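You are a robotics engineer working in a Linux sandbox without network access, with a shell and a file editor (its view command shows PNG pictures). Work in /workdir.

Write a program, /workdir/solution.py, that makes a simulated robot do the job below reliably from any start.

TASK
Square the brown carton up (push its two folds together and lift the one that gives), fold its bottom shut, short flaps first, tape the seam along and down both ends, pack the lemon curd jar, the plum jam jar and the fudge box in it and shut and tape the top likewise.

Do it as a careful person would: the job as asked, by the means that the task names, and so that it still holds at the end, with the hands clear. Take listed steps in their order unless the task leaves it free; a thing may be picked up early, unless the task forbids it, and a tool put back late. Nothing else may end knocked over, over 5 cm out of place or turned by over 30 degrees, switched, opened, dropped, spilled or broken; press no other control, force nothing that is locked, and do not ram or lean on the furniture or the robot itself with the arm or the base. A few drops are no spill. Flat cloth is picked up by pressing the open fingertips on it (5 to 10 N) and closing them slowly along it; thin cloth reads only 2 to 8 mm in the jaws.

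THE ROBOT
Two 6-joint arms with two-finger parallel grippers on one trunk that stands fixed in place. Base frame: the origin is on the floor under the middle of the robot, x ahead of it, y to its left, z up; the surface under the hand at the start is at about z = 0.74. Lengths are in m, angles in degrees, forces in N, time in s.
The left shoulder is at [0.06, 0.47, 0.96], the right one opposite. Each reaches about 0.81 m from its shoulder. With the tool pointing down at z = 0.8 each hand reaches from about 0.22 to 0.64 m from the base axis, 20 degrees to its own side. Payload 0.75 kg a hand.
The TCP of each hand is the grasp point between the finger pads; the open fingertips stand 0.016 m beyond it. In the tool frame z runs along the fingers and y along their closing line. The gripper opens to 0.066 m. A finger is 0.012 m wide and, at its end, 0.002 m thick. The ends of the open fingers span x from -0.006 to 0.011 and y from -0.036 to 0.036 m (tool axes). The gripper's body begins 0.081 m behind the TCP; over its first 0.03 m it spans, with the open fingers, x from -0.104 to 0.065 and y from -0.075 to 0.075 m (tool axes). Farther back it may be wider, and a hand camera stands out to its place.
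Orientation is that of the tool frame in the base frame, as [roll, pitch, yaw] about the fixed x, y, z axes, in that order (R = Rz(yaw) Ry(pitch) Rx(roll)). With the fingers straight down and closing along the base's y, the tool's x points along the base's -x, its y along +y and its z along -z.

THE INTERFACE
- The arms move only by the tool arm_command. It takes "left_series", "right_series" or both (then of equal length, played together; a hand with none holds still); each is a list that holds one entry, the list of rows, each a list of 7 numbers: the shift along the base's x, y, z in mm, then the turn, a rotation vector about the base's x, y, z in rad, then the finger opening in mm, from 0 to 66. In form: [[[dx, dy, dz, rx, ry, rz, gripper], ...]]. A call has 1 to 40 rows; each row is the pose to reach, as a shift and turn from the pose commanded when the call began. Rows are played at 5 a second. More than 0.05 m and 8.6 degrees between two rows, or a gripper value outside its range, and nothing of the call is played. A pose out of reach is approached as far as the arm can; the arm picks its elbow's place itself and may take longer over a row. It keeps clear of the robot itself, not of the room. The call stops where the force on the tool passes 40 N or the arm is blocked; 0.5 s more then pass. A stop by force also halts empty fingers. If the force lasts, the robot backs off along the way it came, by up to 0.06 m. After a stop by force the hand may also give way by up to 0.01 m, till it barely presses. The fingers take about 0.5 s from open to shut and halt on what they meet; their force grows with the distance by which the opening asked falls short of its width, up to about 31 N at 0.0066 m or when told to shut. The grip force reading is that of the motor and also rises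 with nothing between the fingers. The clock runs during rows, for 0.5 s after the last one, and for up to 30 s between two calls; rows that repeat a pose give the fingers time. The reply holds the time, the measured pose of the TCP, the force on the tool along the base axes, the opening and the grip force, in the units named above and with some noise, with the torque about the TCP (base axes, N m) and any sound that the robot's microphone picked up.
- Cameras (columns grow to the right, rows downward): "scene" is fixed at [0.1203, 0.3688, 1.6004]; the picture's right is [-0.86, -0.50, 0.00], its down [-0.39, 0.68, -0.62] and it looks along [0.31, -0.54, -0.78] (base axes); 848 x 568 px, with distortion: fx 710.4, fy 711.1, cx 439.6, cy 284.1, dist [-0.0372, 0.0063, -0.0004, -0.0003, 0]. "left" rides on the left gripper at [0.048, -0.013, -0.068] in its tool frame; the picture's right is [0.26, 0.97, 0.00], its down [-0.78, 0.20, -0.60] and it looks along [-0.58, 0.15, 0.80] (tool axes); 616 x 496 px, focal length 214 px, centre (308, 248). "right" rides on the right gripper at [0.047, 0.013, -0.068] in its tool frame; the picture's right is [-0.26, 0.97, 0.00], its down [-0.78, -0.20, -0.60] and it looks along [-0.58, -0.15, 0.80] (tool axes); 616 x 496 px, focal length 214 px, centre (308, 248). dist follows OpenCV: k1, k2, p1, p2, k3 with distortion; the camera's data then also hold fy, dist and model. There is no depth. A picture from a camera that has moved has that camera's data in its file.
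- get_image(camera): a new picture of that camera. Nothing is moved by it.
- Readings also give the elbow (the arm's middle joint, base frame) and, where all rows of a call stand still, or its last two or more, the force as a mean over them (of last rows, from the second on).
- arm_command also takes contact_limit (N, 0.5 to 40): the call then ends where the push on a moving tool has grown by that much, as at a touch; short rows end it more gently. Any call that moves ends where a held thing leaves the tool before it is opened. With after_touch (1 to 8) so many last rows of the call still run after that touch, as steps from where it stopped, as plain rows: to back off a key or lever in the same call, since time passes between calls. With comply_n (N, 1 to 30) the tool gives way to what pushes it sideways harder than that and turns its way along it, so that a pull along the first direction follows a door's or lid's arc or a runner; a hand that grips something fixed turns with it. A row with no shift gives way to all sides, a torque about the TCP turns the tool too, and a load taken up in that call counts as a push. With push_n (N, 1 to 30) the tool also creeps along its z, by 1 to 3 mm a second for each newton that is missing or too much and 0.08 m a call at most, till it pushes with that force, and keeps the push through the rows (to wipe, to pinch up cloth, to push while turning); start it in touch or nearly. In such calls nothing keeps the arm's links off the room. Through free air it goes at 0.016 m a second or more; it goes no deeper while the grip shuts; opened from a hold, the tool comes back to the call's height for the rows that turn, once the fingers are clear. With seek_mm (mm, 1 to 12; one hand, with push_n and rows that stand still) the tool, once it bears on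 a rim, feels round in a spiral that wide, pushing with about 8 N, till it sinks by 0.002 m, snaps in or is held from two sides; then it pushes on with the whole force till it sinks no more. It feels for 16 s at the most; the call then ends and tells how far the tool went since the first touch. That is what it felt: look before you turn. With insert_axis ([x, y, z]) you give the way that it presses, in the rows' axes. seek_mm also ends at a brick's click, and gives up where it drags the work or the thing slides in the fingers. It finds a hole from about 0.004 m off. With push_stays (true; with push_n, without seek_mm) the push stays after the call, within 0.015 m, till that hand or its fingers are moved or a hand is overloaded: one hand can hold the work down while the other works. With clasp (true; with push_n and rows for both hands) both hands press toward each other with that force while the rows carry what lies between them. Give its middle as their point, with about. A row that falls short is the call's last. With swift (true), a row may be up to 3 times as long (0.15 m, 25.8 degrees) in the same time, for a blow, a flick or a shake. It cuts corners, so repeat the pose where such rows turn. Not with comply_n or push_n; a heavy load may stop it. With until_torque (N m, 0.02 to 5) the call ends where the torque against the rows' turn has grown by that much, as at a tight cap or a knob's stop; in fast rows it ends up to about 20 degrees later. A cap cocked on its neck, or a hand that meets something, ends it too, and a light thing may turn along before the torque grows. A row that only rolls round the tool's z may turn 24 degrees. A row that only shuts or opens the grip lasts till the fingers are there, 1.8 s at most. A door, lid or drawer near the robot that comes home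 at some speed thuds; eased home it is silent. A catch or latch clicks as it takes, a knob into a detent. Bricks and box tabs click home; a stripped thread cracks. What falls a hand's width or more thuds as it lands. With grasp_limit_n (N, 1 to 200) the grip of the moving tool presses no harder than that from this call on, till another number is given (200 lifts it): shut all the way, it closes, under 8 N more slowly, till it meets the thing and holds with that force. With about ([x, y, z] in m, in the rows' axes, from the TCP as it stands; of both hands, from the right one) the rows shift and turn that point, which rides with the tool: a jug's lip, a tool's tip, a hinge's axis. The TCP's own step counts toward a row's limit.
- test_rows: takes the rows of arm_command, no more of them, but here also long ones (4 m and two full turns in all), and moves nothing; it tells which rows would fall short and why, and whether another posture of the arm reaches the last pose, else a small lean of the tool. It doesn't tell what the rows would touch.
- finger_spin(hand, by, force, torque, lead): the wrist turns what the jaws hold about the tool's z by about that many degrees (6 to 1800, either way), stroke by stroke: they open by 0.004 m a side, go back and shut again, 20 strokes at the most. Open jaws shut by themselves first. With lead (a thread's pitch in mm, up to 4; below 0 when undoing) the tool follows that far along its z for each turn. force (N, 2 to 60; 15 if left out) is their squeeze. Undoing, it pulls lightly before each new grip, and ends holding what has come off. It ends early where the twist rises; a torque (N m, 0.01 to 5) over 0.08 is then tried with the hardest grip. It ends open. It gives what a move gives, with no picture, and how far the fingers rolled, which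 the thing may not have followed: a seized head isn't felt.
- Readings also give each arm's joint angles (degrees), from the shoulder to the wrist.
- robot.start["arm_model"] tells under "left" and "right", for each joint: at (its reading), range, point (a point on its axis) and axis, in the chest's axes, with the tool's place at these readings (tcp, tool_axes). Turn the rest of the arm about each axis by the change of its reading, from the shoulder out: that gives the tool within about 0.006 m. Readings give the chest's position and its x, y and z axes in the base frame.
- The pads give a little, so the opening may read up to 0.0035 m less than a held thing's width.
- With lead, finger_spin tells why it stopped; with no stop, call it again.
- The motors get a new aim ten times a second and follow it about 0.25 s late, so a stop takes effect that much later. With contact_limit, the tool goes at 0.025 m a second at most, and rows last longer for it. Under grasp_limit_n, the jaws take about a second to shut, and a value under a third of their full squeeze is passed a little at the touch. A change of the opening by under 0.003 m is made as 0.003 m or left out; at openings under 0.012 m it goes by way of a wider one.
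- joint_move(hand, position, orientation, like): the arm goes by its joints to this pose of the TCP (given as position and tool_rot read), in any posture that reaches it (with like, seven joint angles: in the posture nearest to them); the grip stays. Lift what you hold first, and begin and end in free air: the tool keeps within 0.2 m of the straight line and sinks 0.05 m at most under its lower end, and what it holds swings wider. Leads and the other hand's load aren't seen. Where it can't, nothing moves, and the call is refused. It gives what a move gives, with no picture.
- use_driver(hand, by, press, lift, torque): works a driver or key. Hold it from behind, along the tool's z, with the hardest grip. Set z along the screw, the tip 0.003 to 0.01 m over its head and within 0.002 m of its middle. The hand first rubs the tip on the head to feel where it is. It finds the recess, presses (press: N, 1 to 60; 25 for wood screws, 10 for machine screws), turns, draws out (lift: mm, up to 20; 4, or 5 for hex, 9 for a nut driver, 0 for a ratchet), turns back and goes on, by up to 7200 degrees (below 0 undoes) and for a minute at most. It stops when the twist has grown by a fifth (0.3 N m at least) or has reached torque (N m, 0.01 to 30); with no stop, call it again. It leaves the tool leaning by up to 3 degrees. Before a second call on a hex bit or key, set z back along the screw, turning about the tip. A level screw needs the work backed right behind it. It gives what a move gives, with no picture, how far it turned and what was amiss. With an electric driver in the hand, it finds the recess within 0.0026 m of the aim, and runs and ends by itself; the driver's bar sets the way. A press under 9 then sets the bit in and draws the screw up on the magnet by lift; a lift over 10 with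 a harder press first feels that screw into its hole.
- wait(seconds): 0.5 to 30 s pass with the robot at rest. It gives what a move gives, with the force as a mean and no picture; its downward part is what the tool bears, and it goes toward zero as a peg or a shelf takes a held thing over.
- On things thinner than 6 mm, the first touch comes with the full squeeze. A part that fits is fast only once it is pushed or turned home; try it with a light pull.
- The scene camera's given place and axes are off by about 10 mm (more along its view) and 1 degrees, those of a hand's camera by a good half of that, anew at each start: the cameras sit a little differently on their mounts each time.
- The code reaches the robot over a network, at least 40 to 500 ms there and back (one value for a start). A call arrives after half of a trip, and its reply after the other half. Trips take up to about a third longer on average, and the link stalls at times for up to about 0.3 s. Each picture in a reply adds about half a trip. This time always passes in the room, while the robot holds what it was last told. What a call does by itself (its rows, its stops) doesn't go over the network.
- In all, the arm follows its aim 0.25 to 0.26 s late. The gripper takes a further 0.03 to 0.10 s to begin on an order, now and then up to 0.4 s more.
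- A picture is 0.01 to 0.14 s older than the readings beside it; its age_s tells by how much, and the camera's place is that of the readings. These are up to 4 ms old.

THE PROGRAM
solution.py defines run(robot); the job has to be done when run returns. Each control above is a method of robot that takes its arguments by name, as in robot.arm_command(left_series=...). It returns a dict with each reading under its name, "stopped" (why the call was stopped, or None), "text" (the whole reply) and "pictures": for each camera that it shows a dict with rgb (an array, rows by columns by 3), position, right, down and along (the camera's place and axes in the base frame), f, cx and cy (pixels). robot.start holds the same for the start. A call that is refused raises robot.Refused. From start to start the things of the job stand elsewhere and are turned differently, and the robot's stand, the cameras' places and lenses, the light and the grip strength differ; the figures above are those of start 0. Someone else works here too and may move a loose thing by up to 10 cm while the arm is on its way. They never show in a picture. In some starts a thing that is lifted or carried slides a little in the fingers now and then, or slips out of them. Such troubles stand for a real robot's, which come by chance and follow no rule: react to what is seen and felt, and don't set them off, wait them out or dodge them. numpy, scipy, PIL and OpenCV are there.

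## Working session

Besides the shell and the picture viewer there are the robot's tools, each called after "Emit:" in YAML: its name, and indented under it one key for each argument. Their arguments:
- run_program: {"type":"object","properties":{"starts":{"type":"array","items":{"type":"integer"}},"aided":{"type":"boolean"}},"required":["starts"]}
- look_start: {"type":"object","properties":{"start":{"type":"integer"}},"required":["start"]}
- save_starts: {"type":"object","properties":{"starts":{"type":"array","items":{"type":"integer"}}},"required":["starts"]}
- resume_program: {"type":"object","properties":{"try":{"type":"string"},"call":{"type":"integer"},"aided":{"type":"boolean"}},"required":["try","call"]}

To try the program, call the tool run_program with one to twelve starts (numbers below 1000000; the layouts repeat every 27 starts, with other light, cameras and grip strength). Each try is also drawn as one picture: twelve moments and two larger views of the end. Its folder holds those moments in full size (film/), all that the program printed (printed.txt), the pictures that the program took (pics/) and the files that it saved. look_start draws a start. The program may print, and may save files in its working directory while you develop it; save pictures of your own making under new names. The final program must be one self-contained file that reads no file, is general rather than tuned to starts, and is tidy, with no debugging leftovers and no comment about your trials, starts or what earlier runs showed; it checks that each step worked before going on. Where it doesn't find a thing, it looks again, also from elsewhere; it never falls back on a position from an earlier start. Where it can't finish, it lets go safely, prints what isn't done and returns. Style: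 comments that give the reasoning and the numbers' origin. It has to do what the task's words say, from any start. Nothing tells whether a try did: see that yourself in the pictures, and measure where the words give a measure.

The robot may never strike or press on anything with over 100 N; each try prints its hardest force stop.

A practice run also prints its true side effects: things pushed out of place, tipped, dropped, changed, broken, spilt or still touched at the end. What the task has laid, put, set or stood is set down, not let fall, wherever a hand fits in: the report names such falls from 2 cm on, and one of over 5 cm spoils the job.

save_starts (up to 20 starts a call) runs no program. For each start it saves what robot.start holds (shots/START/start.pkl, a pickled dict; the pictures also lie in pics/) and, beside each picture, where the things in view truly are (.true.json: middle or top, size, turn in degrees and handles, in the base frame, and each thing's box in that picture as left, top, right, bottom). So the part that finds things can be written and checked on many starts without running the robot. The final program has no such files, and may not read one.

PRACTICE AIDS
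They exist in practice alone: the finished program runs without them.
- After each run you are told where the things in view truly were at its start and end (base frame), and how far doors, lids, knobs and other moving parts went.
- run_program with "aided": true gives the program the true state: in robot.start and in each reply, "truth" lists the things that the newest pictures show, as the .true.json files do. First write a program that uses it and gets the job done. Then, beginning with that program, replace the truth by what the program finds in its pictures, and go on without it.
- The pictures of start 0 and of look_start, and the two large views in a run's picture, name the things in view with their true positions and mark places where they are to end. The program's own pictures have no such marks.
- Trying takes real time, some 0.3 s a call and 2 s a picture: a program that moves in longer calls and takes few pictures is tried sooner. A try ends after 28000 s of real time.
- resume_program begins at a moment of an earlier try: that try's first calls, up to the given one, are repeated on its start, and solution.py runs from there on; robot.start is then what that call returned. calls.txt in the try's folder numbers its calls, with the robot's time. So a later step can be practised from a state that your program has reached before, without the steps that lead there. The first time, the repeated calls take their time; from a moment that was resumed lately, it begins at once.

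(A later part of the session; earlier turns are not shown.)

```bash
cd /workdir && sed -n 1,380p src/d_job.py
```

```text
# ---------------------------------------------------------------- the job

CLEAR = 0.99    # fingertips at this height pass over the carton with its flaps up (0.99 bottom up)
# Out of the other arm's way, with the fingers down.
REST = {hand: (np.array([0.30, 0.42 * side, 1.04]), frame(-Z, Y), 66) for hand, side in SIDE.items()}
# Where it stands while both hands crease the bottom's short flaps.
CREASING_PLACE = np.array([0.41, -0.08, 0])
# Where it stands for taping and packing. With the seam at this yaw the right arm stays short
# of its full stretch and of its straight wrist all along the strip.
WORK_PLACE, WORK_YAW = np.array([0.39, -0.08, 0]), -22


def hand_outline():
    """Points on the open gripper, in tool axes: fingers, their rail, the camera and its mount."""
    points = []
    for z, x, y in ((0.016, 0.011, 0.036), (-0.015, 0.019, 0.049), (-0.045, 0.027, 0.062),
                    (-0.065, 0.027, 0.075)):
        points += [(a * x, b * y, z) for a in (-1, 0, 1) for b in (-1, 1)]
    for x, z in ((0.06, -0.065), (-0.06, -0.09), (-0.115, -0.09), (-0.115, -0.13)):
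        points += [(x, y, z) for y in (-0.03, 0, 0.03)]
    return np.array(points)


def clearance(pose, others):
    """How far the gripper stays from the table, the leaflet and the other goods."""
    points = pose[0] + hand_outline() @ pose[1].T
    gaps = [points[6:, 2].min() - TABLE]
    for other in others:
        local = np.abs((points - other.centre) @ other.axes) - other.size / 2
        gaps.append(np.linalg.norm(np.maximum(local, 0), axis=1).min())
    return min(gaps)


class Job:
    def __init__(self, robot):
        self.arms = Arms(robot)
        self.eyes = Eyes(self.arms)

    # ------------------------------------------------------------ the goods

    def best_grip(self, hand, good, others, tilts=range(-70, 71, 10)):
        """The grip that has the most room and the least tilt; or None.

        The fingers close level, across the fudge box or the jar, and take it near its top so
        that the hand stays high in the carton. Tilting about the closing line adds reach.
        """
        best = None
        for yaw in good.closing_yaws():
            for tilt in tilts:
                R = about(heading(yaw), tilt) @ frame(-Z, heading(yaw))
                pose = level(good.centre, good.top - 0.008 - 0.00015 * abs(tilt)), R
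                margin = comfort(hand, pose, raised(pose, 0.05), raised(pose, 0.1))
                if margin < 6:
                    continue
                room = clearance(pose, others)
                score = (2000 * min(room, 0.025) + 4 * min(margin, 12) - abs(tilt)
                         - abs(inverse(hand, *pose)[6]) / 20)
                if room > 0.004 and (best is None or score > best[0]):
                    best = score, pose

    def best_put(self, hand, good, pose, place, others):
        """How a good that is held by this grip had best stand at a place; or None. It is turned
        as suits this arm and, after the left hand, the right one that takes it next."""
        choices = []
        for yaw in range(0, 360, 15):
            there = Good(level(place, good.centre[2]), yaw, good.size)
            goal = there.carry(good, pose)
            margin = comfort(hand, goal, raised(goal, 0.05), raised(goal, 0.1))
            if margin >= 8 and clearance(goal, others) > 0.004:
                wrist = np.abs(inverse(hand, *goal) - inverse(hand, *pose))[4:].sum()
                choices.append((wrist / 30 - min(margin, 15), yaw, there))
        for _, _, there in sorted(choices):
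            if hand == "right" or self.best_grip("right", there, others, range(-40, 41, 10)):
                return there
            if good.round:
                break
        return None

    def pick(self, hand, name, pose):
        """Takes a good and lifts it over the others. Returns the pose that the hand took it in."""
        arms, good = self.arms, self.eyes.goods[name]
        grip = pose[0] - good.centre
        arms.swing(**{hand: (*raised(pose, 0.1), 66)})
        seen = self.eyes.good(name, hand)
        if np.linalg.norm(seen.centre - good.centre) > 0.03:
            raise Trouble(f"the {name} is not where it was")
        R = about(Z, seen.turn_from(good)) @ pose[1]
        arms.go(0.1, **{hand: (seen.centre + grip + 0.04 * Z, R)})
        seen = self.eyes.good(name, hand)
        pose = seen.centre + grip, about(Z, seen.turn_from(good)) @ pose[1]
        arms.settle(**{hand: raised(pose, 0.035)})
        arms.shift(0.08, **{hand: -0.035 * Z})
        arms.settle(1, **{hand: pose})
        arms.grip(hand, 200 if seen.round else FUDGE_GRIP)
        if abs(arms.width(hand) - 1000 * seen.width) > 7:
            raise Trouble(f"the fingers missed the {name}")
        pose = arms.pose(hand)
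        arms.shift(0.1, **{hand: 0.1 * Z})
        return pose

    def put(self, hand, pose):
        """Sets down what the hand holds, from above this pose, and lifts the hand clear."""
        arms = self.arms
        arms.go(0.12, **{hand: raised(pose, 0.02)})
        arms.settle(1, **{hand: raised(pose, 0.02)})
        arms.shift(0.04, **{hand: -0.026 * Z})
        arms.release(hand)
        arms.shift(0.12, **{hand: 0.1 * Z})

    def move_good(self, hand, name, pose, there):
        """Carries a good to a free place on the table."""
        self.make_way(hand)
        pose = self.pick(hand, name, pose)
        goal = there.carry(self.eyes.goods[name], pose)
        self.arms.swing(**{hand: raised(goal, 0.1)})
        self.put(hand, goal)
        self.eyes.goods[name] = there
        self.eyes.good(name, hand)

    def draw_nearer(self, name):
        """Draws the fudge box toward the robot under the left fingertips' pads."""
        arms, good = self.arms, self.eyes.goods[name]
        ahead = unit(level(good.centre - shoulder("left")))
        top = level(good.centre, good.top)
        R = max((slanted(about(Z, yaw) @ ahead, dip, True) for yaw in range(-40, 41, 10) for dip in (45, 55)),
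                key=lambda R: comfort("left", (top, R), (top + 0.1 * Z, R), (top - 0.08 * X, R)))
        self.make_way("left")
        arms.swing(left=(*touching("left", top + 0.1 * Z, R, EDGE), 25))
        good = self.eyes.good(name, "left")
        top = level(good.centre, good.top)
        arms.go(0.1, left=touching("left", top + 0.02 * Z, R, EDGE))
        arms.go(0.05, left=[touching("left", top - way * X, R, EDGE, -5 * Z) for way in (0, 0.08)])
        arms.shift(left=0.12 * Z)
        good.move_to(good.centre - 0.08 * X, good.axes)
        self.eyes.good(name, "left")

    def others(self, name):
        return [good for key, good in self.eyes.goods.items() if key != name]

    def handover_places(self, name):
        """Free places beside the carton, the nearest to the right arm first. The table reaches
        0.04 m past x = 0.33 and y = 0.085, and as far left as any good has stood."""
        places = [np.array([x, y, 0]) for x in np.arange(0.33, 0.5, 0.02)
                  for y in np.arange(max(0.085, self.leftmost - 0.01), -0.08, -0.02)]
        free = [place for place in places if self.eyes.carton.distance(place) > 0.055
                and all(np.linalg.norm(level(other.centre) - place) > 0.1 for other in self.others(name))]
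        return sorted(free, key=lambda place: np.linalg.norm(place - shoulder("right")))

    def plan_move(self, name, store):
        """The hand, the grip and the place for a good's next move toward the store; or None."""
        good, others = self.eyes.goods[name], self.others(name)
        for hand, places in (("right", [store]), ("left", self.handover_places(name))):
            pose = self.best_grip(hand, good, others)
            for place in places if pose else ():
                there = self.best_put(hand, good, pose, place, others)
                if there:
                    return hand, name, pose, there
        return None

    def clear_goods(self):
        """Stands the goods beyond the gun, where the right hand can take them from above."""
        goods = self.eyes.goods
        self.leftmost = max(good.centre[1] for good in goods.values())
        beyond = self.eyes.gun.centre[1] - 0.2
        stores = [np.array([x, beyond - y, 0]) for x, y in ((0.36, 0.11), (0.47, 0), (0.36, 0))]
        for _ in range(10):
            waiting = sorted((name for name in goods if goods[name].centre[1] > beyond + 0.1),
                             key=lambda name: np.linalg.norm(goods[name].centre - shoulder("right")))
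            if not waiting:
                return
            plan = next(filter(None, (self.plan_move(name, stores[3 - len(waiting)]) for name in waiting)), None)
            if plan:
                self.move_good(*plan)
            elif "fudge box" in waiting:
                self.draw_nearer("fudge box")
            else:
                break
        raise Trouble("no hand can take the " + " or the ".join(waiting))

    def make_way(self, hand):
        """Takes the other hand to its own side."""
        other = "left" if hand == "right" else "right"
        if self.arms.aim(other)[0][1] * SIDE[other] < 0.35:
            self.arms.swing(**{other: REST[other]})

    # ------------------------------------------------------------ squaring

    def slide_flat(self):
        """Slides the flat carton under the right fingertips' pads, which grip it better than
        the table does, to where it is squared: lying across, with both folds in reach, the left
        one on the table and the right one 0.14 m from the gun's roll, which the hand needs."""
        arms, eyes = self.arms, self.eyes
        place = np.array([0.40, max(-0.035, eyes.gun.centre[1] + 0.475), 0])
        for _ in range(4):
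            flat = eyes.carton
            turn = wrap(-90 - flat.yaw)
            if np.linalg.norm(level(flat.centre) - place) < 0.02 and abs(turn) < 8:
                return
            self.make_way("right")
            # The middle of the whole flat blank lies half a short wall right of its lower wall's.
            start = level(flat.centre + WIDTH / 2 * flat.u, TABLE + 0.011)
            goal = level(place - WIDTH / 2 * Y, start[2])
            R = max((slanted(heading(yaw), 90 - GRIPPING, True) for yaw in range(0, 360, 15)), key=lambda R: comfort(
                "right", (start, R), (start + 0.14 * Z, R), (goal + 0.14 * Z, about(Z, turn) @ R)))
            arms.swing(right=(*touching("right", start + 0.12 * Z, R, PAD), 66))
            arms.go(0.12, right=touching("right", start + 0.015 * Z, R, PAD))
            arms.go(0.05, right=touching("right", start, R, PAD, -7 * Z))
            # It leaves the gun's side before it turns much.
            drag = 3 * unit(goal - start)
            arms.go(0.08, 20, right=[touching("right", start + f * (goal - start), about(Z, f * f * turn) @ R,
                                              PAD, f * drag - 7 * Z) for f in (0.25, 0.5, 0.75, 1)])
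            p, R = arms.pose("right")
            arms.go(0.1, right=[(p, R), (p + 0.14 * Z, R)])
            flat.move_to(place, -90)
            eyes.flat("right")
        raise Trouble("the flat carton does not come to where it can be squared")

    def square_up(self, opening=11):
        """Pushes the two folds together, lifts the right one and takes it well past square,
        since card springs back to about two thirds of the angle that it was folded to.

        The push opens the blank only if it acts within a millimetre or two of both folds' inner
        corners, 0.0035 and 0.009 m above the table. No arm here is that exact, so the table sets
        the heights: the shut left fingertips rest on it, and so does the lower right one, while
        the upper one pushes from a height that the `opening` gives.
        """
        arms, eyes = self.arms, self.eyes

        def stop(point, force=0 * Z):
            return (*touching("left", point, frame(eyes.carton.u * sind(38) - Z * cosd(38), -Z), TIP, force), 0)

        def pusher(point, force=0 * Z, gap=opening, lean=38):
            """The pose that has the upper right fingertip's outer edge at a point."""
            R = frame(-eyes.carton.u * sind(lean) - Z * cosd(lean), Z)
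            return (*touching("right", point, R, TIP + (gap / 2000 + 0.002) * Y, force), gap)

        def beside_folds():
            flat = eyes.carton
            middle = level(flat.centre, TABLE + 0.0012)
            return flat.u, middle - (LENGTH / 2 + 0.014) * flat.u, middle + (LENGTH / 2 + WIDTH + 0.014) * flat.u

        u, left, right = beside_folds()
        arms.swing(left=stop(left + 0.1 * Z), right=pusher(right + 0.1 * Z, gap=0))
        eyes.flat("left", "right")
        u, left, right = beside_folds()
        right += 0.0012 * Z
        arms.go(0.12, left=stop(left + 0.02 * Z), right=pusher(right + 0.02 * Z, gap=0))
        arms.go(0.04, left=stop(left, -5 * Z), right=pusher(right, -4 * Z, 0))
        for hand, pose in (("left", stop(left)), ("right", pusher(right, gap=0))):
            arms.correct(hand, (pose[0][2] - arms.pose(hand)[0][2]) * Z)

        # The shut right fingertips slide the blank against the left ones, keeping off the table.
        right, lead = level(right, TABLE + 0.009), 0.004
        for way, push in ((0, 0), (0.012, 0), (0.025, 2)):
            for _ in range(4):
                arms.go(0.04, right=raised(pusher(right - way * u, -push * u, 0), lead))
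                miss = right[2] - arms.point("right", TIP + 0.002 * Y)[2]
                if abs(miss) < 0.0015:
                    break
                lead += 1.5 * miss
        left, right = arms.point("left", TIP), level(arms.point("right", TIP + 0.002 * Y), right[2])
        hinge = level(right - WIDTH * u, TABLE + CARD)
        arms.go(0.04, hold=3, right=pusher(right, -2 * u - 4 * Z))

        def arc(angle):
            return hinge + WIDTH * (u * cosd(angle) + Z * sind(angle))

        def pushing(*steps, press=0):
            arms.go(0.05, left=[stop(left, push * u - 3 * Z) for _, push in steps],
                    right=[pusher(arc(angle), push * unit(left - arc(angle)) - press * Z) for angle, push in steps])
            return np.linalg.norm(arms.point("left", TIP) - arms.point("right", TIP))

        # The blank gives at 10 to 20 N; below that it only tips up whole. Opened by 30 degrees,
        # its folds are 0.012 m nearer each other.
        span = pushing((2, 16), press=3)
        if not any(pushing((10, push), (20, push), (30, push - 4)) < span - 0.006 for push in (18, 26)):
            raise Trouble("the flat carton does not open")
        # The push that holds the fold on the fingertip falls as the carton opens.
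        pushing((45, 6), (60, 5), (75, 4), (86, 3))

        def astride(angle, push, press, height=0.0):
            """The right fingertips either side of the fold: one presses the carton onto the table,
            so that it does not slide, and the other one pushes its wall over."""
            return pusher(arc(angle) - 0.026 * u + (CARD + 0.001 + height) * Z, -push * u - press * Z,
                          40, 38 - 0.4 * max(0, angle - 90))
        arms.go(0.05, left=stop(left, 2 * u - 2 * Z), right=[astride(86, 2, 0, 0.004), astride(86, 2, 7)])
        arms.go(0.12, left=[stop(left + away) for away in
                            (0.01 * Z - 0.02 * u, 0.1 * Z - 0.04 * u, 0.22 * Z - 0.15 * u)])
        arms.go(0.07, right=[astride(angle, 2, 8) for angle in (95, 105, 115, 125)])
        # The walls stop at 135 degrees, and the fingertips then stay behind their arc.
        for angle in (132, 139, 146):
            arms.go(0.07, right=astride(angle, 1, 8))
            if arms.pose("right")[0][2] > astride(angle, 0, 0)[0][2] + 0.008:
                break
        arms.go(0.07, right=[astride(angle, 0, 0, height) for angle, height in
                             ((130, 0.005), (120, 0.005), (105, 0.01), (90, 0.02), (80, 0.04), (70, 0.1))])

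    # ------------------------------------------------------------ turning it over

    def quarter_turn(self, state, half, take, put, turn, rolls, opening):
        """Clasps the carton between the fingertips of both hands, turns it about the line between
        them and sets it down.

        `take` is a function of the seen carton that gives the point midway between the hands and
        that line, pointing left; `put` holds both for the end. `rolls` says how far each camera
        starts turned from straight up, and `opening` is that of the right fingers.
        """
        arms, squeeze = self.arms, 8

        def clasp(point, axis, half, force=0.0, f=0.0):
            left, right = (about(axis, roll + f * turn) @ Z for roll in rolls)
            # The left hand dips, or its shoulder would reach its limit.
            tools = {"left": (-axis * cosd(8) - Z * sind(8), left, 0),
                     "right": (axis * cosd(GRIPPING) + right * sind(GRIPPING), right, opening)}
            return {hand: (*touching(hand, point + SIDE[hand] * half * axis, frame(z, np.cross(z, camera)), PAD,
                                     -SIDE[hand] * force * axis), gap) for hand, (z, camera, gap) in tools.items()}

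        point, axis = take(self.eyes.carton)
        if arms.aim("left")[0][2] > 0.93:
            arms.swing(**clasp(level(point, 1.0), axis, half + 0.07))
        arms.go(0.15, **clasp(point + 0.03 * Z, axis, half + 0.07))
        point, axis = take(self.eyes.box(state, "left", "right"))
        arms.go(0.08, **together([clasp(point, axis, half + gap) for gap in (0.03, 0)]))
        arms.go(0.05, **clasp(point, axis, half, squeeze))
        half = (arms.point("left", PAD) - arms.point("right", PAD)) @ axis / 2
        arms.go(0.06, **clasp(point + 0.035 * Z, axis, half, squeeze))
        self.eyes.check_lifted(state)

        def turned(f, height, half=half, force=squeeze):
            """The edge that the carton turns over stays at this height above the table."""
            z = TABLE + height + (point[2] - TABLE) * cosd(90 * f) + (put[0][2] - TABLE) * sind(90 * f)
            spin = about(Z, f * wrap(yaw_of(put[1]) - yaw_of(axis)))
            return clasp(level(point + f * (put[0] - point), z), spin @ axis, half, force, f)
        arms.go(0.1, **together([turned(f, 0.035) for f in np.linspace(0, 1, 13)]))
        self.eyes.check_lifted(state)
        arms.go(0.04, **turned(1, -0.006))
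        arms.go(0.06, **together([turned(1, 0, half, 0), turned(1, 0.01, half + 0.05, 0)]))

    def stand_bottom_up(self):
        """A quarter turn by the end walls brings the flaps that face the robot to the top. The
        right fingertips start one above the other, so that the open carton cannot shear. They
        take it 0.02 m above its middle and 0.025 m toward those flaps, so that the gripper's
        rail clears the table before, and the camera's mount after."""
        def take(box):
            return level(box.centre, TABLE + (WIDTH + CARD) / 2 + 0.02) - 0.025 * box.n, -box.u
        put = level(CREASING_PLACE + 0.02 * X, BOTTOM_UP - WALL / 2 + 0.025), Y
        self.quarter_turn("lying", LENGTH / 2 + CARD, take, put, 90, (-180, -90), 56)
        self.arms.rise(CLEAR)
        self.eyes.carton.move_to(CREASING_PLACE, -90)

    def stand_upright(self):
        """Two quarter turns by the long walls. The taped carton is too stiff for two fingertips
        of one hand to bear at once, so it hangs between two points, which give little hold against
        turning. They lie 0.02 m from its centre of mass (0.06 m from the taped face), on the side
        that goes up: its own weight then turns it the way the hands roll."""
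        u, n = heading(WORK_YAW), heading(WORK_YAW + 90)
        half, on_end = WIDTH / 2 + CARD, TABLE + (LENGTH + CARD) / 2

        def first(box):
            return level(box.centre + 0.02 * box.u, BOTTOM_UP - 0.058), box.n

        def second(box):
            return level(box.centre + (0.08 - WALL / 2) * box.u, on_end), box.n
        put = level(WORK_PLACE - 0.022 * u, on_end + 0.02), n
        self.quarter_turn("taped", half, first, put, -90, (-70, -70), 0)
        self.eyes.carton.move_to(WORK_PLACE - (0.08 - WALL / 2) * u, WORK_YAW)
        self.quarter_turn("on end", half, second, (level(WORK_PLACE, TABLE + 0.082), n), -90, (-70, -70), 0)
        self.arms.rise(CLEAR)
        self.eyes.carton.move_to(WORK_PLACE, WORK_YAW)

    # ------------------------------------------------------------ the flaps

    def creasing(self, hand, top, inward, s, height, opening=66, push=0.0, press=0.0):
        """The inner fingertip at s from a short flap's hinge, the other one behind it. The tool
        leans along the hinge as far as the arm needs to reach."""
        box = self.eyes.carton
        R = frame(-Z + 0.18 * inward + (0.15 if top == BOTTOM_UP else 0.55) * box.n, -box.u)
        point = level(box.centre, top - CARD + height) + (s - LENGTH / 2) * inward
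        tip = TIP + Y * np.sign(R[:, 1] @ inward) * opening / 2000
```

```bash
cd /workdir && sed -n 380,750p src/d_job.py
```

```text
        tip = TIP + Y * np.sign(R[:, 1] @ inward) * opening / 2000
        return (*touching(hand, point, R, tip, push * inward - press * Z), opening)

    @staticmethod
    def fold_arc(moment, angles=(0, 20, 45, 70, 90), radii=(0.056,) * 5):
        """Places (s, height) and forces (push, press) of a fingertip that folds a flap."""
        return [(r * sind(a), r * cosd(a) + 0.002, (moment / r * min(1, a / 20) + 1) * cosd(a),
                 (moment / r + 2) * sind(a)) for a, r in zip(angles, radii)]

    def crease(self, top, ends, holding=None):
        """Folds short flaps down and pinches them against their walls, so that they stay shut
        by themselves: a long flap jams on one that has sprung back by more than 9 degrees.

        `ends` gives each creasing hand's way into the carton. `holding(s, height, push, press)`
        is the left hand's pose where it folds the other flap just level and keeps it there.
        """
        arms = self.arms

        def poses(s, height, push=0.0, press=0.0, opening=66):
            return {hand: self.creasing(hand, top, inward, s, height, opening, push, press)
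                    for hand, inward in ends.items()}

        way = [(-0.025, 0.055, 0, 0)] + self.fold_arc(SHORT_MOMENT, radii=(0.055,) * 3 + (0.052, 0.045))
        arms.go(0.07, **together([dict(poses(*step), **({"left": holding(*step)} if holding else {}))
                                  for step in way]))
        arms.go(0.06, **poses(0.042, -0.028, press=6, opening=60))
        for s, opening in ((0.03, 40), (0.02, 26), (0.014, 19), (0.01, 14)):
            arms.go(0.03, hold=1, **poses(s, -0.028, press=6, opening=opening))
        arms.go(0.08, **poses(0.04, -0.022, press=4, opening=60))
        arms.go(0.15, **together([poses(0.04, 0.04), poses(-0.03, 0.11)]))

    def crease_bottom(self):
        arms = self.arms

        def ends():
            return {hand: side * self.eyes.carton.u for hand, side in SIDE.items()}
        arms.swing(**{h: self.creasing(h, BOTTOM_UP, inward, -0.04, 0.11) for h, inward in ends().items()})
        self.eyes.box("bottom up", "left", "right")
        self.crease(BOTTOM_UP, ends())
        self.eyes.box("creased", "left", "right")

    def turn_to_work_place(self):
        """The right hand takes the near long flap and turns the carton by it."""
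        arms = self.arms

        def way():
            box = self.eyes.carton
            turn = wrap(WORK_YAW + 3 - box.yaw, 180)    # the soft wrist leaves it 3 degrees short
            return [(level(box.centre + f * (WORK_PLACE - box.centre), BOTTOM_UP + 0.023)
                     - about(Z, f * turn) @ box.n * (WIDTH + CARD) / 2, about(Z, f * turn) @ frame(-Z, -box.n))
                    for f in np.linspace(0, 1, 10)]
        arms.swing(left=(np.array([0.38, 0.15, 1.05]), slanted(-Y, 40, True)),
                   right=(*raised(way()[0], 0.085), 50))
        self.eyes.box("creased", "right")
        arms.go(0.1, right=way()[0])
        arms.grip("right")
        arms.go(0.1, 30, right=way())
        arms.release("right", 30)
        arms.shift(right=0.09 * Z)
        self.eyes.carton.move_to(WORK_PLACE, WORK_YAW)

    def across(self, top, s, height, dip, push=0.0, press=0.0, yaw=0):
        """The left fingertips, side by side, at s from the left long flap's hinge. They stay on
        the near half of the carton, since the tape starts at the far end."""
        box = self.eyes.carton
        point = level(box.centre, top + height) + ((WIDTH + CARD) / 2 - s) * box.n - 0.04 * box.u
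        R = slanted(about(Z, yaw) @ -box.n, dip, True)
        return (*touching("left", point, R, EDGE, -push * box.n - press * Z), 50 + yaw / 2)

    def on_seam(self, top, height=0.0, press=12):
        """One left fingertip on each long flap, and the camera looking along the seam."""
        return self.across(top, (WIDTH + CARD) / 2 + 0.004, height, 28, press=press, yaw=30)

    def straddling(self, top, along, s, height, push=0.0, press=0.0):
        """The right hand's upper fingertip at s from the right long flap's hinge. When that flap
        is shut, the lower one lies on the wall and backs the carton against the left hand."""
        box = self.eyes.carton
        point = level(box.centre, top + height) + (s - (WIDTH + CARD) / 2) * box.n + along * box.u
        R = frame(box.n * cosd(50) - Z * sind(50), box.n)
        return (*touching("right", point, R, TIP + 0.033 * Y, push * box.n - press * Z), 66)

    def shut_long_flaps(self, top, along, lead_in, steady, let_go):
        """Folds the right long flap while the left hand steadies the carton. That hand then lets
        go, folds the left one and slides on over the seam, to keep both down.

        The steadying hand always pushes back as hard as the folding one pushes: where the
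        carton gives way, the fingertip comes down too near the hinge to fold the flap.
        """
        arms = self.arms
        way = lead_in + self.fold_arc(LONG_MOMENT, radii=(0.058, 0.059, 0.061, 0.055, 0.05))
        arms.go(0.06, right=[self.straddling(top, along, *step) for step in way],
                left=[steady(step[2]) for step in way])
        let_go()
        arms.swing(left=self.across(top, lead_in[0][0] - 0.02, 0.1, 35))
        way = lead_in + self.fold_arc(LONG_MOMENT, radii=(0.058, 0.059, 0.061, 0.061, 0.058))
        arms.go(0.06, left=[self.across(top, s, height, 35, push, press) for s, height, push, press in way],
                right=[self.straddling(top, along, 0.05, 0.002, step[2], 7) for step in way])
        arms.go(0.08, left=[self.across(top, 0.058, 0.008, 28, press=3), self.on_seam(top, 0.008, 3),
                            self.on_seam(top, 0.002)])
        arms.go(right=[self.straddling(top, along, 0.02, 0.03), self.straddling(top, along, -0.06, 0.11)])

    def shut_bottom(self):
        """The empty carton would tip under the right hand's push, so the left one first holds it
        by its own flap."""
        arms = self.arms

        def clamp(height):
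            box = self.eyes.carton
            point = level(box.centre, BOTTOM_UP + 0.025 + height) + (WIDTH + CARD) / 2 * box.n
            return point - (0.04 + 0.4 * height) * box.u, frame(-Z + 0.6 * box.u, -box.n)

        def let_go():
            arms.release("left", 30)
            arms.go(left=[clamp(0.08), (clamp(0.09)[0] + 0.05 * self.eyes.carton.n, clamp(0)[1])])

        arms.swing(left=(*clamp(0.085), 50), right=self.straddling(BOTTOM_UP, -0.04, -0.06, 0.11))
        self.eyes.box("creased", "left", "right")
        arms.go(0.1, left=clamp(0))
        arms.grip("left")
        self.shut_long_flaps(BOTTOM_UP, -0.04, [(-0.03, 0.06, 0, 0)],
                             lambda push: loaded("left", *clamp(0), -push * self.eyes.carton.n), let_go)

    def spread_long_flaps(self):
        """Folds both long top flaps outward at once; they rest 55 degrees out, which lets the
        gripper's camera and mount come down far enough to set the goods on the floor."""
        arms = self.arms

        def poses(s, height, push=0.0, press=0.0):
            box, out = self.eyes.carton, {}
            for hand, side in SIDE.items():
                R = frame(-Z + (0.45 * box.u - 0.55 * box.n if hand == "left" else 0.3 * box.n), box.n)
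                point = level(box.centre, UPRIGHT + height) + (WIDTH / 2 + s) * side * box.n - 0.02 * box.u
                out[hand] = (*touching(hand, point, R, TIP - 0.033 * side * Y, push * side * box.n - press * Z), 66)
            return out
        arms.swing(**poses(-0.02, 0.14))
        self.eyes.box("upright", "left", "right")
        way = [(-0.02, 0.11), (-0.02, 0.055)] + self.fold_arc(LONG_MOMENT, (0, 20, 45, 70, 90, 105), (0.055,) * 6)
        way += [(0.055, 0.01), (0.04, 0.05), (0.03, 0.15)]
        arms.go(0.08, **together([poses(*step) for step in way]))
        self.eyes.box("spread", "left", "right")

    def shut_top(self):
        """The goods leave room to crease only the far short flap; the left hand keeps the near one
        down, one fingertip by its hinge, until the right long flap lies over both."""
        arms = self.arms

        def holding(s, height, push=0.0, press=0.0):
            box = self.eyes.carton
            point = level(box.centre, UPRIGHT - CARD + height) + (1.2 * s - LENGTH / 2) * box.u + 0.035 * box.n
            return (*touching("left", point, slanted(-box.n, 70, True), EDGE - 0.024 * Y,
                              push * box.u - 1.5 * press * Z), 44)

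        def let_go():
            arms.go(left=[holding(0.045, 0.04), holding(0.045, 0.14)])

        arms.swing(left=holding(-0.035, 0.14), right=self.creasing("right", UPRIGHT, -self.eyes.carton.u, -0.04, 0.14))
        self.eyes.box("spread", "left", "right")
        self.crease(UPRIGHT, {"right": -self.eyes.carton.u}, holding)
        arms.swing(right=self.straddling(UPRIGHT, 0.02, -0.1, 0.12))
        self.eyes.box("half shut", "right")
        held = arms.aim("left")
        self.shut_long_flaps(UPRIGHT, 0.02, [(-0.095, 0.025, 0, 0), (-0.045, 0.042, 2, 0)],
                             lambda push: held, let_go)

    # ------------------------------------------------------------ packing

    def pack(self, name):
        """Puts a good in its place in the carton, with the fingers closing along its length.

        The fudge box goes across the near end, tipped so that the gripper's rail stays inside
        the flaps. The jars stand side by side next to it, short of the far flap's sweep.
        """
        arms, eyes = self.arms, self.eyes
        good = eyes.goods[name]
        pose = self.best_grip("right", good, self.others(name), [0])
        if not pose:
            raise Trouble(f"the right hand cannot take the {name} from above")
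        self.make_way("right")
        depth = self.pick("right", name, pose)[0][2] - TABLE
        along, aside, tip = PACKING[name]

        def goal():
            box = eyes.carton
            R = about(box.n, tip) @ frame(-Z, -box.u)
            height = depth * cosd(tip) + good.width / 2 * sind(tip)
            return level(box.centre, TABLE + 2 * CARD + height) + along * box.u + aside * box.n, R
        arms.rise(CLEAR, ["right"])
        arms.swing(right=(level(goal()[0], CLEAR), goal()[1]))
        eyes.box("spread", "right")
        arms.go(0.1, right=raised(goal(), 0.11))
        arms.settle(right=raised(goal(), 0.11))
        arms.shift(0.08, right=-0.09 * Z)
        arms.shift(0.04, right=-0.024 * Z)
        arms.release("right", 1000 * good.width + 8)
        arms.go(0.1, right=[raised(goal(), 0.1), (level(goal()[0], CLEAR), frame(-Z, -eyes.carton.u), 66)])
        eyes.check_packed(name)

    # ------------------------------------------------------------ the tape gun

    @staticmethod
    def gun_pose(gun, lean, skew):
        axes = about(Z, gun.yaw + skew)
        return gun.centre + gun.axes @ GUN_GRIP, axes @ frame(X * sind(lean) - Z * cosd(lean), -Y)

    def gun_way(self):
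        """How far the tool leans toward the roller, and is turned off the handle's line.

        Lifted, the gun's weight turns it in the pads until it hangs 47 degrees from the fingers.
        So they lean as near to that as the wrist and the camera's mount (40 degrees) allow.
        """
        def score(way):
            pose = self.gun_pose(self.eyes.gun, *way)
            return min(comfort("right", pose, raised(pose, 0.04)), 12) + way[0] / 10 - abs(way[1]) / 3
        return max(((lean, skew) for lean in range(10, 41, 5) for skew in (0, -5, 5, -10, 10)), key=score)

    def over_gun(self, pose, height):
        """A pose above the gun, with the wrist on the same side of straight as for the grip."""
        def tipped(angle):
            return pose[0] + height * Z, about(self.eyes.gun.n, angle) @ pose[1]
        return tipped(max(range(0, 31, 5), key=lambda a: min(comfort("right", tipped(a)), 12) - a / 100))

    def fetch_gun(self):
        """Takes the gun by the front of its handle."""
        arms, eyes = self.arms, self.eyes
        arms.swing(right=(*self.over_gun(self.gun_pose(eyes.gun, *self.gun_way()), 0.15), 56))
        eyes.gun_on_table()
        way = self.gun_way()
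        arms.swing(right=raised(self.gun_pose(eyes.gun, *way), 0.04))
        eyes.gun_on_table()
        pose = self.gun_pose(eyes.gun, *way)
        arms.settle(right=raised(pose, 0.035))
        arms.shift(0.08, right=-0.035 * Z)
        arms.settle(1, right=pose)
        arms.grip("right")
        if not 17 < arms.width("right") < 28:
            raise Trouble("the fingers missed the gun's handle")
        self.error_at_gun = arms.error["right"]
        arms.go(0.1, right=raised(pose, 0.04))
        arms.swing(right=self.over_gun(pose, 0.28))
        eyes.gun_in_hand()

    def return_gun(self):
        """Lays the gun down as it was taken: the roller first, then the handle."""
        arms, eyes = self.arms, self.eyes
        pose, arms.error["right"] = self.gun_pose(eyes.gun, *self.gun_way()), self.error_at_gun
        arms.swing(right=swung("right", arms.aim("right"), yaw_of(pose[0] - shoulder("right"))))
        arms.swing(right=self.over_gun(pose, 0.28))
        arms.swing(right=raised(pose, 0.04))
        arms.shift(0.04, right=-0.046 * Z)
        arms.release("right", 50)
        arms.shift(0.1, right=0.046 * Z)
        arms.swing(right=self.over_gun(pose, 0.15))
        eyes.gun_on_table()

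    def rolling(self, top, along, height, lean, push=0.0, press=0.0, aside=0.0):
        """The pose that has the roller's axis at a place in the seam's plane and the handle
        leaning toward the robot, with the gun's weight and a force at the roller made up for."""
        box, (offset, turn) = self.eyes.carton, self.eyes.gun_grip
        roller = level(box.centre, top + height) + along * box.u + aside * box.n
        ahead = box.u * sind(lean) - Z * cosd(lean)
        axes = np.column_stack([ahead, np.cross(-box.n, ahead), -box.n])
        centre = roller - axes @ ROLLER
        R = axes @ turn.T
        p, force = centre - R @ offset, push * box.u - press * Z
        moment = np.cross(roller - p, force) + np.cross(centre - p, GUN_WEIGHT * Z)
        R = from_vector(box.n * (moment @ box.n) / PAD_STIFFNESS) @ R
        return loaded("right", p, R, force + GUN_WEIGHT * Z, moment)

    def roller(self, top):
        """Where the roller's axis is: along the seam, aside of it and above it."""
        box, (offset, turn), (p, R) = self.eyes.carton, self.eyes.gun_grip, self.arms.pose("right")
        return box.axes.T @ (p + R @ (offset + turn @ ROLLER) - level(box.centre, top))

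    def tape(self, top, state):
        """One strip: up the far wall, along the seam and down the near wall."""
        arms, eyes = self.arms, self.eyes
        radius = 0.0125
        wall, lead = (LENGTH + CARD) / 2 + radius, np.zeros(3)

        def roll(along, height, lean, push=0.0, press=0.0):
            """One step. The roller sits 0.2 m out on a soft wrist and trails its command by up
            to 0.02 m, so the next command makes up for that wherever it is free to move."""
            arms.go(0.04, right=self.rolling(top, along + lead[0] * (not push), height + lead[2] * (not press),
                                             lean, push, press, lead[1]))
            miss = ((along, 0, height) - self.roller(top)) * (not push, 1, not press)
            lead[:] += 0.7 * miss
            return np.abs(miss).max()

        def steer(*step):
            for _ in range(4):
                if roll(*step) < 0.004:
                    break

        def correct(error):
            arms.correct("right", eyes.carton.axes @ error)

        arms.go(left=self.on_seam(top))
        # The gun is turned to its work out on the right, where it meets nothing.
        beside = self.rolling(top, 0.15, 0.03, 10, aside=-0.1)
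        arms.swing(right=swung("right", beside, -10))
        arms.swing(right=beside)
        arms.go(0.1, right=self.rolling(top, 0.15, 0.01, 10))
        correct(eyes.roller(state, top, self.roller(top)))
        steer(wall + 0.015, 0, 10)
        correct(eyes.roller(state, top, self.roller(top)))
        steer(wall + 0.012, -0.052, 10)
        # The tape's end takes only under about 5 N; after that a light push keeps it laying.
        for height, push in ((-0.052, 3.5), (-0.04, 3.5), (-0.02, 1.5), (0, 1.5), (0.016, 1.5)):
            roll(wall, height, 10, -push)
        # Tape is not laid across a gap, so the roller lands just behind each edge.
        steer(LENGTH / 2 - 0.006, radius + 0.005, 15)
        for along, lean in ((LENGTH / 2 - 0.008, 15), (0.07, 20), (0.04, 25)):
            roll(along, radius, lean, 0, 4)
        correct(eyes.laid_tape(state, top, self.roller(top)))
        # The tape now holds the flaps, so the left hand can get off the seam.
        arms.go(0.08, left=[self.on_seam(top, 0.02, 0), self.across(top, 0.02, 0.02, 28),
                            self.across(top, 0.02, 0, 28, press=14)])
        # At 58 degrees the gun's side plate clears the edge with the roller 0.06 m down the wall.
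        for along, lean in ((0.01, 32), (-0.02, 40), (-0.05, 48), (-0.08, 56)):
            roll(along, radius, lean, 0, 4)
            if lean in (40, 56):
                correct(eyes.laid_tape(state, top, self.roller(top)))
        correct((radius - self.roller(top)[2]) * Z)
        roll(-0.1, radius, 58, 0, 3)
        roll(-wall, 0, 58, 0, 2)
        steer(-wall - 0.002, -0.008, 58)
        for height, push in ((-0.014, 1.5), (-0.028, 2.5), (-0.042, 2.5), (-0.055, 2.5)):
            roll(-wall, height, 58, push)
        # Tipping the gun toward the wall brings the blade onto the tape.
        arms.sounds.clear()
        for lean in (46, 40, 35, 30):
            roll(-wall, -0.055, lean, 1)
            if "snap" in arms.sounds:
                break
        arms.go(0.08, right=[self.rolling(top, -0.16, -0.02, 45), self.rolling(top, -0.19, 0.08, 45),
                             self.rolling(top, -0.05, 0.12, 30, aside=-0.2)])
        arms.go(left=[self.across(top, 0.02, 0.04, 28), self.across(top, -0.05, 0.13, 30)])

    # ------------------------------------------------------------ the whole

    def work(self):
        arms, eyes = self.arms, self.eyes
        eyes.survey()
        self.clear_goods()
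        self.slide_flat()
        self.square_up()
        eyes.box("lying", "left", "right")
        self.stand_bottom_up()
        self.crease_bottom()
        self.turn_to_work_place()
        self.shut_bottom()
        self.fetch_gun()
        self.tape(BOTTOM_UP + 0.002, "taped")
        self.return_gun()
        self.stand_upright()
        self.spread_long_flaps()
        for name in PACKING:
            self.pack(name)
        self.shut_top()
        self.fetch_gun()
        self.tape(UPRIGHT + 0.002, "shut")
        self.return_gun()
        arms.swing(**REST)


def run(robot):
    Job(robot).work()
```

```bash
cd /workdir && cat dev/truth_eyes.py dev/trace.py dev/harness.py dev/b.sh dev/tr; cat dev/extra.py 2>/dev/null; cat dev/dry.py dev/lk.py
```

```text
# ---- practice stand-in: seeing by truth, while collecting pictures
from scipy.optimize import least_squares
import pickle
np.set_printoptions(precision=3, suppress=True, linewidth=200)
def _T(L,name):
    for t in L:
        if t['name']==name: return t
def true_box(L):
    t=_T(L,'brown carton inside'); W={n:_T(L,'brown carton'+n) for n in ('',' back wall',' left wall',' right wall')}
    P={k:np.array(w['centre']) for k,w in W.items() if w}
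    if ' left wall' in P and ' right wall' in P: d=P[' right wall']-P[' left wall']; c=(P[' right wall']+P[' left wall'])/2; yaw=yaw_of(d)
    elif '' in P and ' back wall' in P: c=(P['']+P[' back wall'])/2; yaw=W['']['yaw']
    elif t: c=np.array(t['top']); yaw=t['yaw']
    else: return None
    return c,yaw
def true_flat(L):
    t=_T(L,'brown carton')
    if t: return np.array(t['centre']),t['yaw']
    t=_T(L,'brown carton inside'); return level(np.array(t['top'])+0.042*heading(t['yaw']+90),0.742),t['yaw']
def true_gun(L,guess):
    t=_T(L,'red tape gun')
    if t is None: return None
    c=np.array(t['centre']); hd=np.array(t['handles'][0])
    def res(v):
        G=from_vector(v)@guess
        return np.r_[(c+G@[-0.093,-0.0174,0]-hd)*2000,np.degrees(np.arccos(G[2,2]))-t['tilt'],np.hypot(G[0,0],G[1,0])*wrap(yaw_of(G[:,0])-t['yaw']),v*0.5]
    return c,from_vector(least_squares(res,np.zeros(3)).x)@guess
def true_state(L):
    o=''
    for t in L:
        n=t['name']
        if n=='brown carton': o+=f"C{t['centre']} y{t['yaw']:.0f} t{t['tilt']} "
        elif 'now' in t and abs(t['now'])>1 and ('flap' in n or 'left wall' in n): o+=''.join(w[0] for w in n.split()[2:])+f"={t['now']:.0f} "
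    return o
class TruthEyes:
    def __init__(s,arms):
        s.arms=arms; s.goods={}; s.L=[]; s.old=list(arms.robot.start['truth']); s.f=open('looks.pkl','wb')
        R=about(Y,-47)@np.diag([1,-1,-1.]); s.gun_grip=(R@-GUN_GRIP,R)
    def shoot(s,tag,*cams):
        s.L=[]; pics={}
        for c in cams+('scene',):
            r=s.arms.robot.get_image(camera=c); pics[c]=_pack(r)['pictures'][c]
            s.L=[t for t in s.L if not _T(r['truth'],t['name'])]+r['truth']
        pickle.dump(dict(tag=tag,n=REC.n,pics=pics,truth=s.L,reading={k:v for k,v in s.arms.reading.items() if k not in('pictures','truth')}),s.f); s.f.flush()
        s.old=[t for t in s.old if not _T(s.L,t['name'])]+s.L
        print(f"[{REC.n}] t={s.arms.reading['time']} look {tag}",true_state(s.L) if tag[0] in('flat','box','lifted') else '')
    def survey(s):
        s.arms.swing(left=(np.array([0.35,0.12,1.13]),frame(-Z+0.15*X,Y),66),right=(np.array([0.35,-0.38,1.13]),frame(-Z+0.15*X,Y),66))
        s.shoot(('survey',),'left','right')
        for n in PACKING:
            t=_T(s.old,n); s.goods[n]=Good(t['centre'],t['yaw'],t['size'])
        t=_T(s.old,'red tape gun'); s.gun=Thing(t['centre'],t['yaw'])
        s.carton=Carton(*true_flat(s.L))
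    def good(s,name,hand):
        s.shoot(('good',name),hand); t=_T(s.L,name)
        if not t: print('      (no truth)'); return s.goods[name]
        g=Good(t['centre'],s.goods[name].yaw+Good(t['centre'],t['yaw'],t['size']).turn_from(s.goods[name]),t['size'])
        print('     ',name,t['centre'],t['yaw'],t['tilt']); s.goods[name]=g; return g
    def flat(s,*hands):
        s.shoot(('flat',),*hands); s.carton.move_to(*true_flat(s.L)); return s.carton
    def box(s,state,*hands):
        for h in hands: s.arms.error[h]=(np.zeros(3),np.eye(3))
        s.shoot(('box',state),*hands); c,yaw=true_box(s.L)
        if state=='on end':
            a,b=[_T(s.L,'brown carton'+n) for n in ('',' back wall')]
            if not (a and b): print('   (no truth)'); return s.carton
            c=(np.array(a['centre'])+b['centre'])/2; yaw=yaw_of(np.array(a['centre'])-b['centre'])+90
        s.carton.move_to(c,s.carton.yaw+wrap(yaw-s.carton.yaw,180)); return s.carton
    def check_lifted(s,state): s.shoot(('lifted',state))
    def check_packed(s,name):
        s.shoot(('packed',name),'right'); c,yaw=true_box(s.L); s.carton.move_to(c,s.carton.yaw+wrap(yaw-s.carton.yaw,180))
        for n in PACKING:
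            t=_T(s.L,n)
            if t: print('     ',n,np.round(s.carton.axes.T@(t['centre']-level(c,0.74))*1000),round(wrap(t['yaw']-yaw,180)),t['tilt'])
    def gun_on_table(s):
        s.shoot(('gun',),'right'); t=_T(s.L,'red tape gun')
        if t: s.gun.move_to(t['centre'],t['yaw']); print('     gun',t['centre'],t['yaw'],t['tilt'])
        else: print('      (no truth)')
    def cal(s):
        if not _T(s.L,'red tape gun'): print('      (no truth)'); return s.gun_grip
        p,R=s.arms.pose('right'); c,G=true_gun(s.L,R@s.gun_grip[1]); s.gun_grip=(R.T@(c-p),R.T@G)
        print('     grip',s.gun_grip[0],np.degrees(to_vector(s.gun_grip[1]@np.diag([1,-1,-1.]))))
        return s.gun_grip
    def gun_in_hand(s): s.shoot(('held',),'right'); return s.cal()
    def gun_and_box(s,state):
        s.shoot(('both',state),'left','right'); c,yaw=true_box(s.L); s.carton.move_to(c,s.carton.yaw+wrap(yaw-s.carton.yaw,180)); s.cal()
    def roller(s,state,top,est):
        s.shoot(('roller',state),'left','right'); b=true_box(s.L); p,R=s.arms.pose('right'); g=true_gun(s.L,R@s.gun_grip[1])
        if not(b and g): print('      (no truth)'); return np.zeros(3)
        A=about(Z,s.carton.yaw+wrap(b[1]-s.carton.yaw,180)); e=A.T@(g[0]+g[1]@ROLLER-level(b[0],top))-est
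        print('      roller error',np.round(e*1000)); return e
    def laid_tape(s,state,top,est): return s.roller(state,top,est)*Y
Eyes=TruthEyes
# ---- practice tracing
import inspect
TRACE=set()
_play=Arms.play; _init=Job.__init__
def _ini(s,robot):
    global JOB; JOB=s; _init(s,robot)
Job.__init__=_ini
def _traced(s,rows,**kw):
    st=[f for f in inspect.stack(0) if f.frame.f_locals.get('self').__class__.__name__=='Job']
    names=[f.function for f in st]; k=len(s.sounds)
    try: _play(s,rows,**kw)
    except Trouble as e:
        print(f'[{REC.n}] TROUBLE in',names[:3],st[0].lineno if st else '',e); raise
    finally:
        r=s.reading; L=r.get('truth',[])
        if 'tape' in names and 'tape' in TRACE and L:
            top=[f for f in st if f.function=='tape'][0].frame.f_locals['top']; p,R=s.pose('right')
            g=true_gun(L,R@JOB.eyes.gun_grip[1]); b=true_box(L); lc=st[0].frame.f_locals; o=f"[{REC.n}] {[round(float(lc[k])*m) for k,m in (('along',1e3),('height',1e3),('lean',1),('push',1),('press',1))] if names[0]=='roll' else names[0]} est {np.round(JOB.roller(top)*1000)}"
            if g and b:
                A=about(Z,JOB.eyes.carton.yaw+wrap(b[1]-JOB.eyes.carton.yaw,180))
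                o+=f" true {np.round(A.T@(g[0]+g[1]@ROLLER-level(b[0],top))*1000)} lean {np.degrees(np.arctan2(g[1][:,0]@A[:,0],-g[1][2,0])):.0f} box {np.round(A.T@(b[0]-JOB.eyes.carton.centre)*1000)[:2]}"
            print(o,f"M {JOB.eyes.carton.n@r['right_moment']:.2f} LF {r['left_wrist_force'][2]:.0f} q6 {r['right_joint angles'][5]:.0f}",*s.sounds[k:])
        elif TRACE&set(names):
            o=f"[{REC.n}] {names[0]}:{st[0].lineno} "
            for h in rows: o+=f"{h[0]} {np.round(s.pose(h)[0]*1000).astype(int)} e{np.round((s.read(h)[0]-s.command[h][0])*1000).astype(int)} F{np.round(r[h+'_wrist_force']).astype(int)} w{s.width(h):.0f} "
            print(o,true_state(L),*s.sounds[k:])
        elif s.sounds[k:]: print(f'[{REC.n}] heard',names[:2],*s.sounds[k:])
Arms.play=_traced

# ---------------- practice harness (not part of the final program) ----------------
import pickle as _pk, builtins as _bi, traceback as _tb, os as _os
_out=open('out.txt','w',buffering=1)
def print(*a,**k): _bi.print(*a,file=_out,**k)
def _pack(r):
    r=dict(r)
    if 'pictures' in r: r['pictures']={c:dict(p,rgb=cv2.imencode('.png',p['rgb'],[cv2.IMWRITE_PNG_COMPRESSION,1])[1]) for c,p in r['pictures'].items()}
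    return r
def _unpack(r):
    r=dict(r)
    if 'pictures' in r: r['pictures']={c:dict(p,rgb=cv2.imdecode(p['rgb'],1)) for c,p in r['pictures'].items()}
    return r
def _load(d):
    L=[]
    with open(d+'/rec.pkl','rb') as f:
        while True:
            try: L.append(_pk.load(f))
            except EOFError: return L
def _same(a,b):
    if isinstance(a,dict): return a.keys()==b.keys() and all(_same(a[k],b[k]) for k in a)
    if isinstance(a,(str,bool)) or a is None: return a==b
    return np.shape(a)==np.shape(b) and np.allclose(a,b,atol=0.05)
class _Rec:
    def __init__(s,robot,resume):
        s.r=robot; s.Refused=robot.Refused; s.f=open('rec.pkl','wb'); s.n=0; s.old=[]
        s.start=robot.start
        if resume:
            s.old=_load('/workdir/runs/'+resume[0])[:resume[1]+1]; s.start=_unpack(s.old[0][2])
        _pk.dump(('start',{},_pack(s.start)),s.f)
    def __getattr__(s,name):
        def call(**kw):
            s.n+=1
            if s.n<len(s.old):
                nm,k,r=s.old[s.n]
                if nm!=name: raise RuntimeError(f'replay differs at call {s.n}: {nm} / {name}')
                if not _same(k,kw): print(f'!! replay args differ at call {s.n}')
                _pk.dump((nm,k,r),s.f); s.f.flush()
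                if s.n==len(s.old)-1: print('======== live from here')
                return _unpack(r)
            try: r=getattr(s.r,name)(**kw)
            except s.Refused as e:
                s.n-=1; print('REFUSED',name,e); raise
            _pk.dump((name,kw,_pack(r)),s.f); s.f.flush()
            return r
        return call
_run=run
def run(robot):
    global REC
    REC=_Rec(robot,RESUME)
    try: _run(REC)
    except SystemExit: pass
    except Exception: print(_tb.format_exc()); _bi.print(_tb.format_exc().splitlines()[-1])
#!/bin/bash
# b.sh "trace names" [try call] : practice build
cd /workdir
( cat src/[a-d]_*.py dev/truth_eyes.py dev/trace.py; echo "TRACE=set('$1'.split())"; [ -f dev/extra.py ] && cat dev/extra.py; if [ -n "$2" ]; then echo "RESUME=('$2',$3)"; else echo "RESUME=None"; fi; cat dev/harness.py ) > solution.py
python3 -m py_compile solution.py
slide_flat square_up quarter_turn crease shut_long_flaps tape pack spread_long_flaps draw_nearer turn_to_work_place
"""kinematic dry run of the job with ideal eyes"""
import sys,glob,pickle,json,inspect
src=''.join(open(f).read() for f in sorted(glob.glob('/workdir/src/[a-d]_*.py')))
SRC=src.split('\n'); import os
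if os.environ.get('WP'): src=src.replace('np.array([0.39, -0.09, 0]), -25','np.array([%s, %s, 0]), %s'%tuple(os.environ['WP'].split()))
exec(compile(src,'solution.py','exec'))
class M:
    class Refused(Exception): pass
    def __init__(s,st):
        s.start={k:v for k,v in st.items() if k!='pictures'}; s.r=dict(s.start); s.t=0; s.n=0; s.w={}; s.worst={}
    def arm_command(s,**kw):
        s.r=dict(s.r,text='',stopped=None); s.n+=1
        names=[f.function for f in inspect.stack(0) if f.frame.f_locals.get('self').__class__.__name__=='Job']
        lines=[(f.function,f.lineno) for f in inspect.stack(0) if f.frame.f_locals.get('self').__class__.__name__=='Job']
        kw.pop('grasp_limit_n',0)
        for k,(rows,) in kw.items():
            bad=None; bv=0
            h=k[:-7]; p0=np.array(s.r[h+'_position']); R0=Rotation.from_euler('xyz',s.r[h+'_tool_rot'],degrees=True).as_matrix(); pp,RR=p0,R0
            for r in rows:
                p=p0+np.array(r[:3])/1000; R=from_vector(r[3:6])@R0
                assert np.linalg.norm(p-pp)<=0.05 and np.degrees(np.linalg.norm(to_vector(R@RR.T)))<=8.6; pp,RR=p,R
                q=inverse(h,p,R); d=np.linalg.norm(p-HAND*R[:,2]-shoulder(h)); m=np.delete(np.minimum(q-LOW,HIGH-q),2).min()
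                low=(p+hand_outline()@R.T)[6:,2].min()
                v=max(0,d-0.588)*1000+max(0,18-q[5])+max(0,6-m)
                if v>bv: bv=v; bad=f'reach {d:.3f} q {np.round(q).astype(int)} p {np.round(p,2)}'
                w=s.worst.setdefault(((['survey']*2+names)[-2] if len(names)>1 else (['survey']+names)[-1],h),[0,999,999,9]); w[:]=max(w[0],d),min(w[1],q[5]),min(w[2],m),min(w[3],low)
            if bad: print('  !',h,lines[:2],SRC[lines[0][1]-1].strip()[:60] if lines else '',bad)
            s.r[h+'_position']=p; s.r[h+'_tool_rot']=Rotation.from_matrix(R).as_euler('xyz',degrees=True)
            s.r[h+'_gripper_width']=max(rows[-1][6]/1000,0.022 if 'fetch_gun' in names else 0.051 if 'pick' in names else 0)
        s.t+=len(rows)/5+0.8; return s.r
class Eyes:
    def __init__(s,arms):
        s.arms=arms; R=about(Y,-47)@np.diag([1,-1,-1.]); s.gun_grip=(R@-GUN_GRIP,R)
    def survey(s):
        D={}
        for c in ('scene','left','right'):
            j=json.load(open(f'/workdir/shots/{K}/pics/000_{c}.true.json'))
            for t in (j.get('things',j) if isinstance(j,dict) else j): D[t['name']]=t
        for f in glob.glob(f'/workdir/runs/054_start{K}/looks.pkl'):
            for t in pickle.load(open(f,'rb'))['truth']: D[t['name']]=t
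        s.arms.swing(left=(np.array([0.35,0.12,1.13]),frame(-Z+0.17*X,Y),66),right=(np.array([0.35,-0.38,1.13]),frame(-Z+0.17*X,Y),66))
        s.goods={n:Good(D[n]['centre'],D[n]['yaw'],D[n]['size']) for n in PACKING}
        g=D.get('red tape gun',dict(centre=[0.5,-0.52,0.769],yaw=0)); s.gun=Thing(g['centre'],g['yaw'])
        g=D.get('brown carton',dict(centre=[0.48,-0.26,0.742],yaw=-90)); s.carton=Carton(g['centre'],g['yaw'])
    def good(s,n,h): g=s.goods[n]; s.goods[n]=Good(g.centre,g.axes,g.size); return s.goods[n]
    def flat(s,*a): return s.carton
    box=flat
    def roller(s,*a): return np.zeros(3)
    laid_tape=roller
    def gun_in_hand(s): return s.gun_grip
    def __getattr__(s,k): return lambda *a,**k:None
Job.square_up_=Job.square_up
LOG=[]
_mg=Job.move_good; _dn=Job.draw_nearer
def mg(s,hand,name,pose,there): LOG.append(f"{hand[0]}{name[0]}{np.degrees(np.arccos(-pose[1][2,2])):.0f}"+(str(np.round(there.centre[:2],2)) if hand=='left' else '')); _mg(s,hand,name,pose,there)
def dn(s,name): LOG.append('DRAW'); _dn(s,name)
Job.move_good=mg; Job.draw_nearer=dn
for K in map(int,sys.argv[2:]):
    m=M(pickle.load(open(f'/workdir/shots/{K}/start.pkl','rb')))
    try: j=Job(m); (j.work() if sys.argv[1]=='all' else (j.eyes.survey(),j.clear_goods(),j.slide_flat()))
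    except Trouble as e:
        import traceback; print(K,'TROUBLE',e,[f.name for f in traceback.extract_tb(sys.exc_info()[2])])
    print(K,'calls',m.n,'time',round(m.t),LOG); LOG.clear()
    for k,w in m.worst.items():
        if sys.argv[1]=='all': print('   ',k,'reach %.3f q6 %.0f margin %.0f low %.3f'%tuple(w))
# lk.py RUN out cols scale n1[:cam] ... : montage of looks by call number
exec(open('/workdir/dev/base.py').read())
sys.path.insert(0,'/workdir/dev'); from mont import mont
L=recs(sys.argv[1]); ims=[];lab=[]
for a in sys.argv[5:]:
    for i in (range(int(a.split('-')[0]),int(a.split('-')[1])+1) if '-' in a else [int(a)]):
        n,k,r=L[i]
        for c,p in r.get('pictures',{}).items():
            ims.append(cv2.imdecode(p['rgb'],1)[:,:,::-1].copy()); lab.append(f'{i} {c}')
mont(ims,sys.argv[2],int(sys.argv[3]),float(sys.argv[4]),labels=lab)
```

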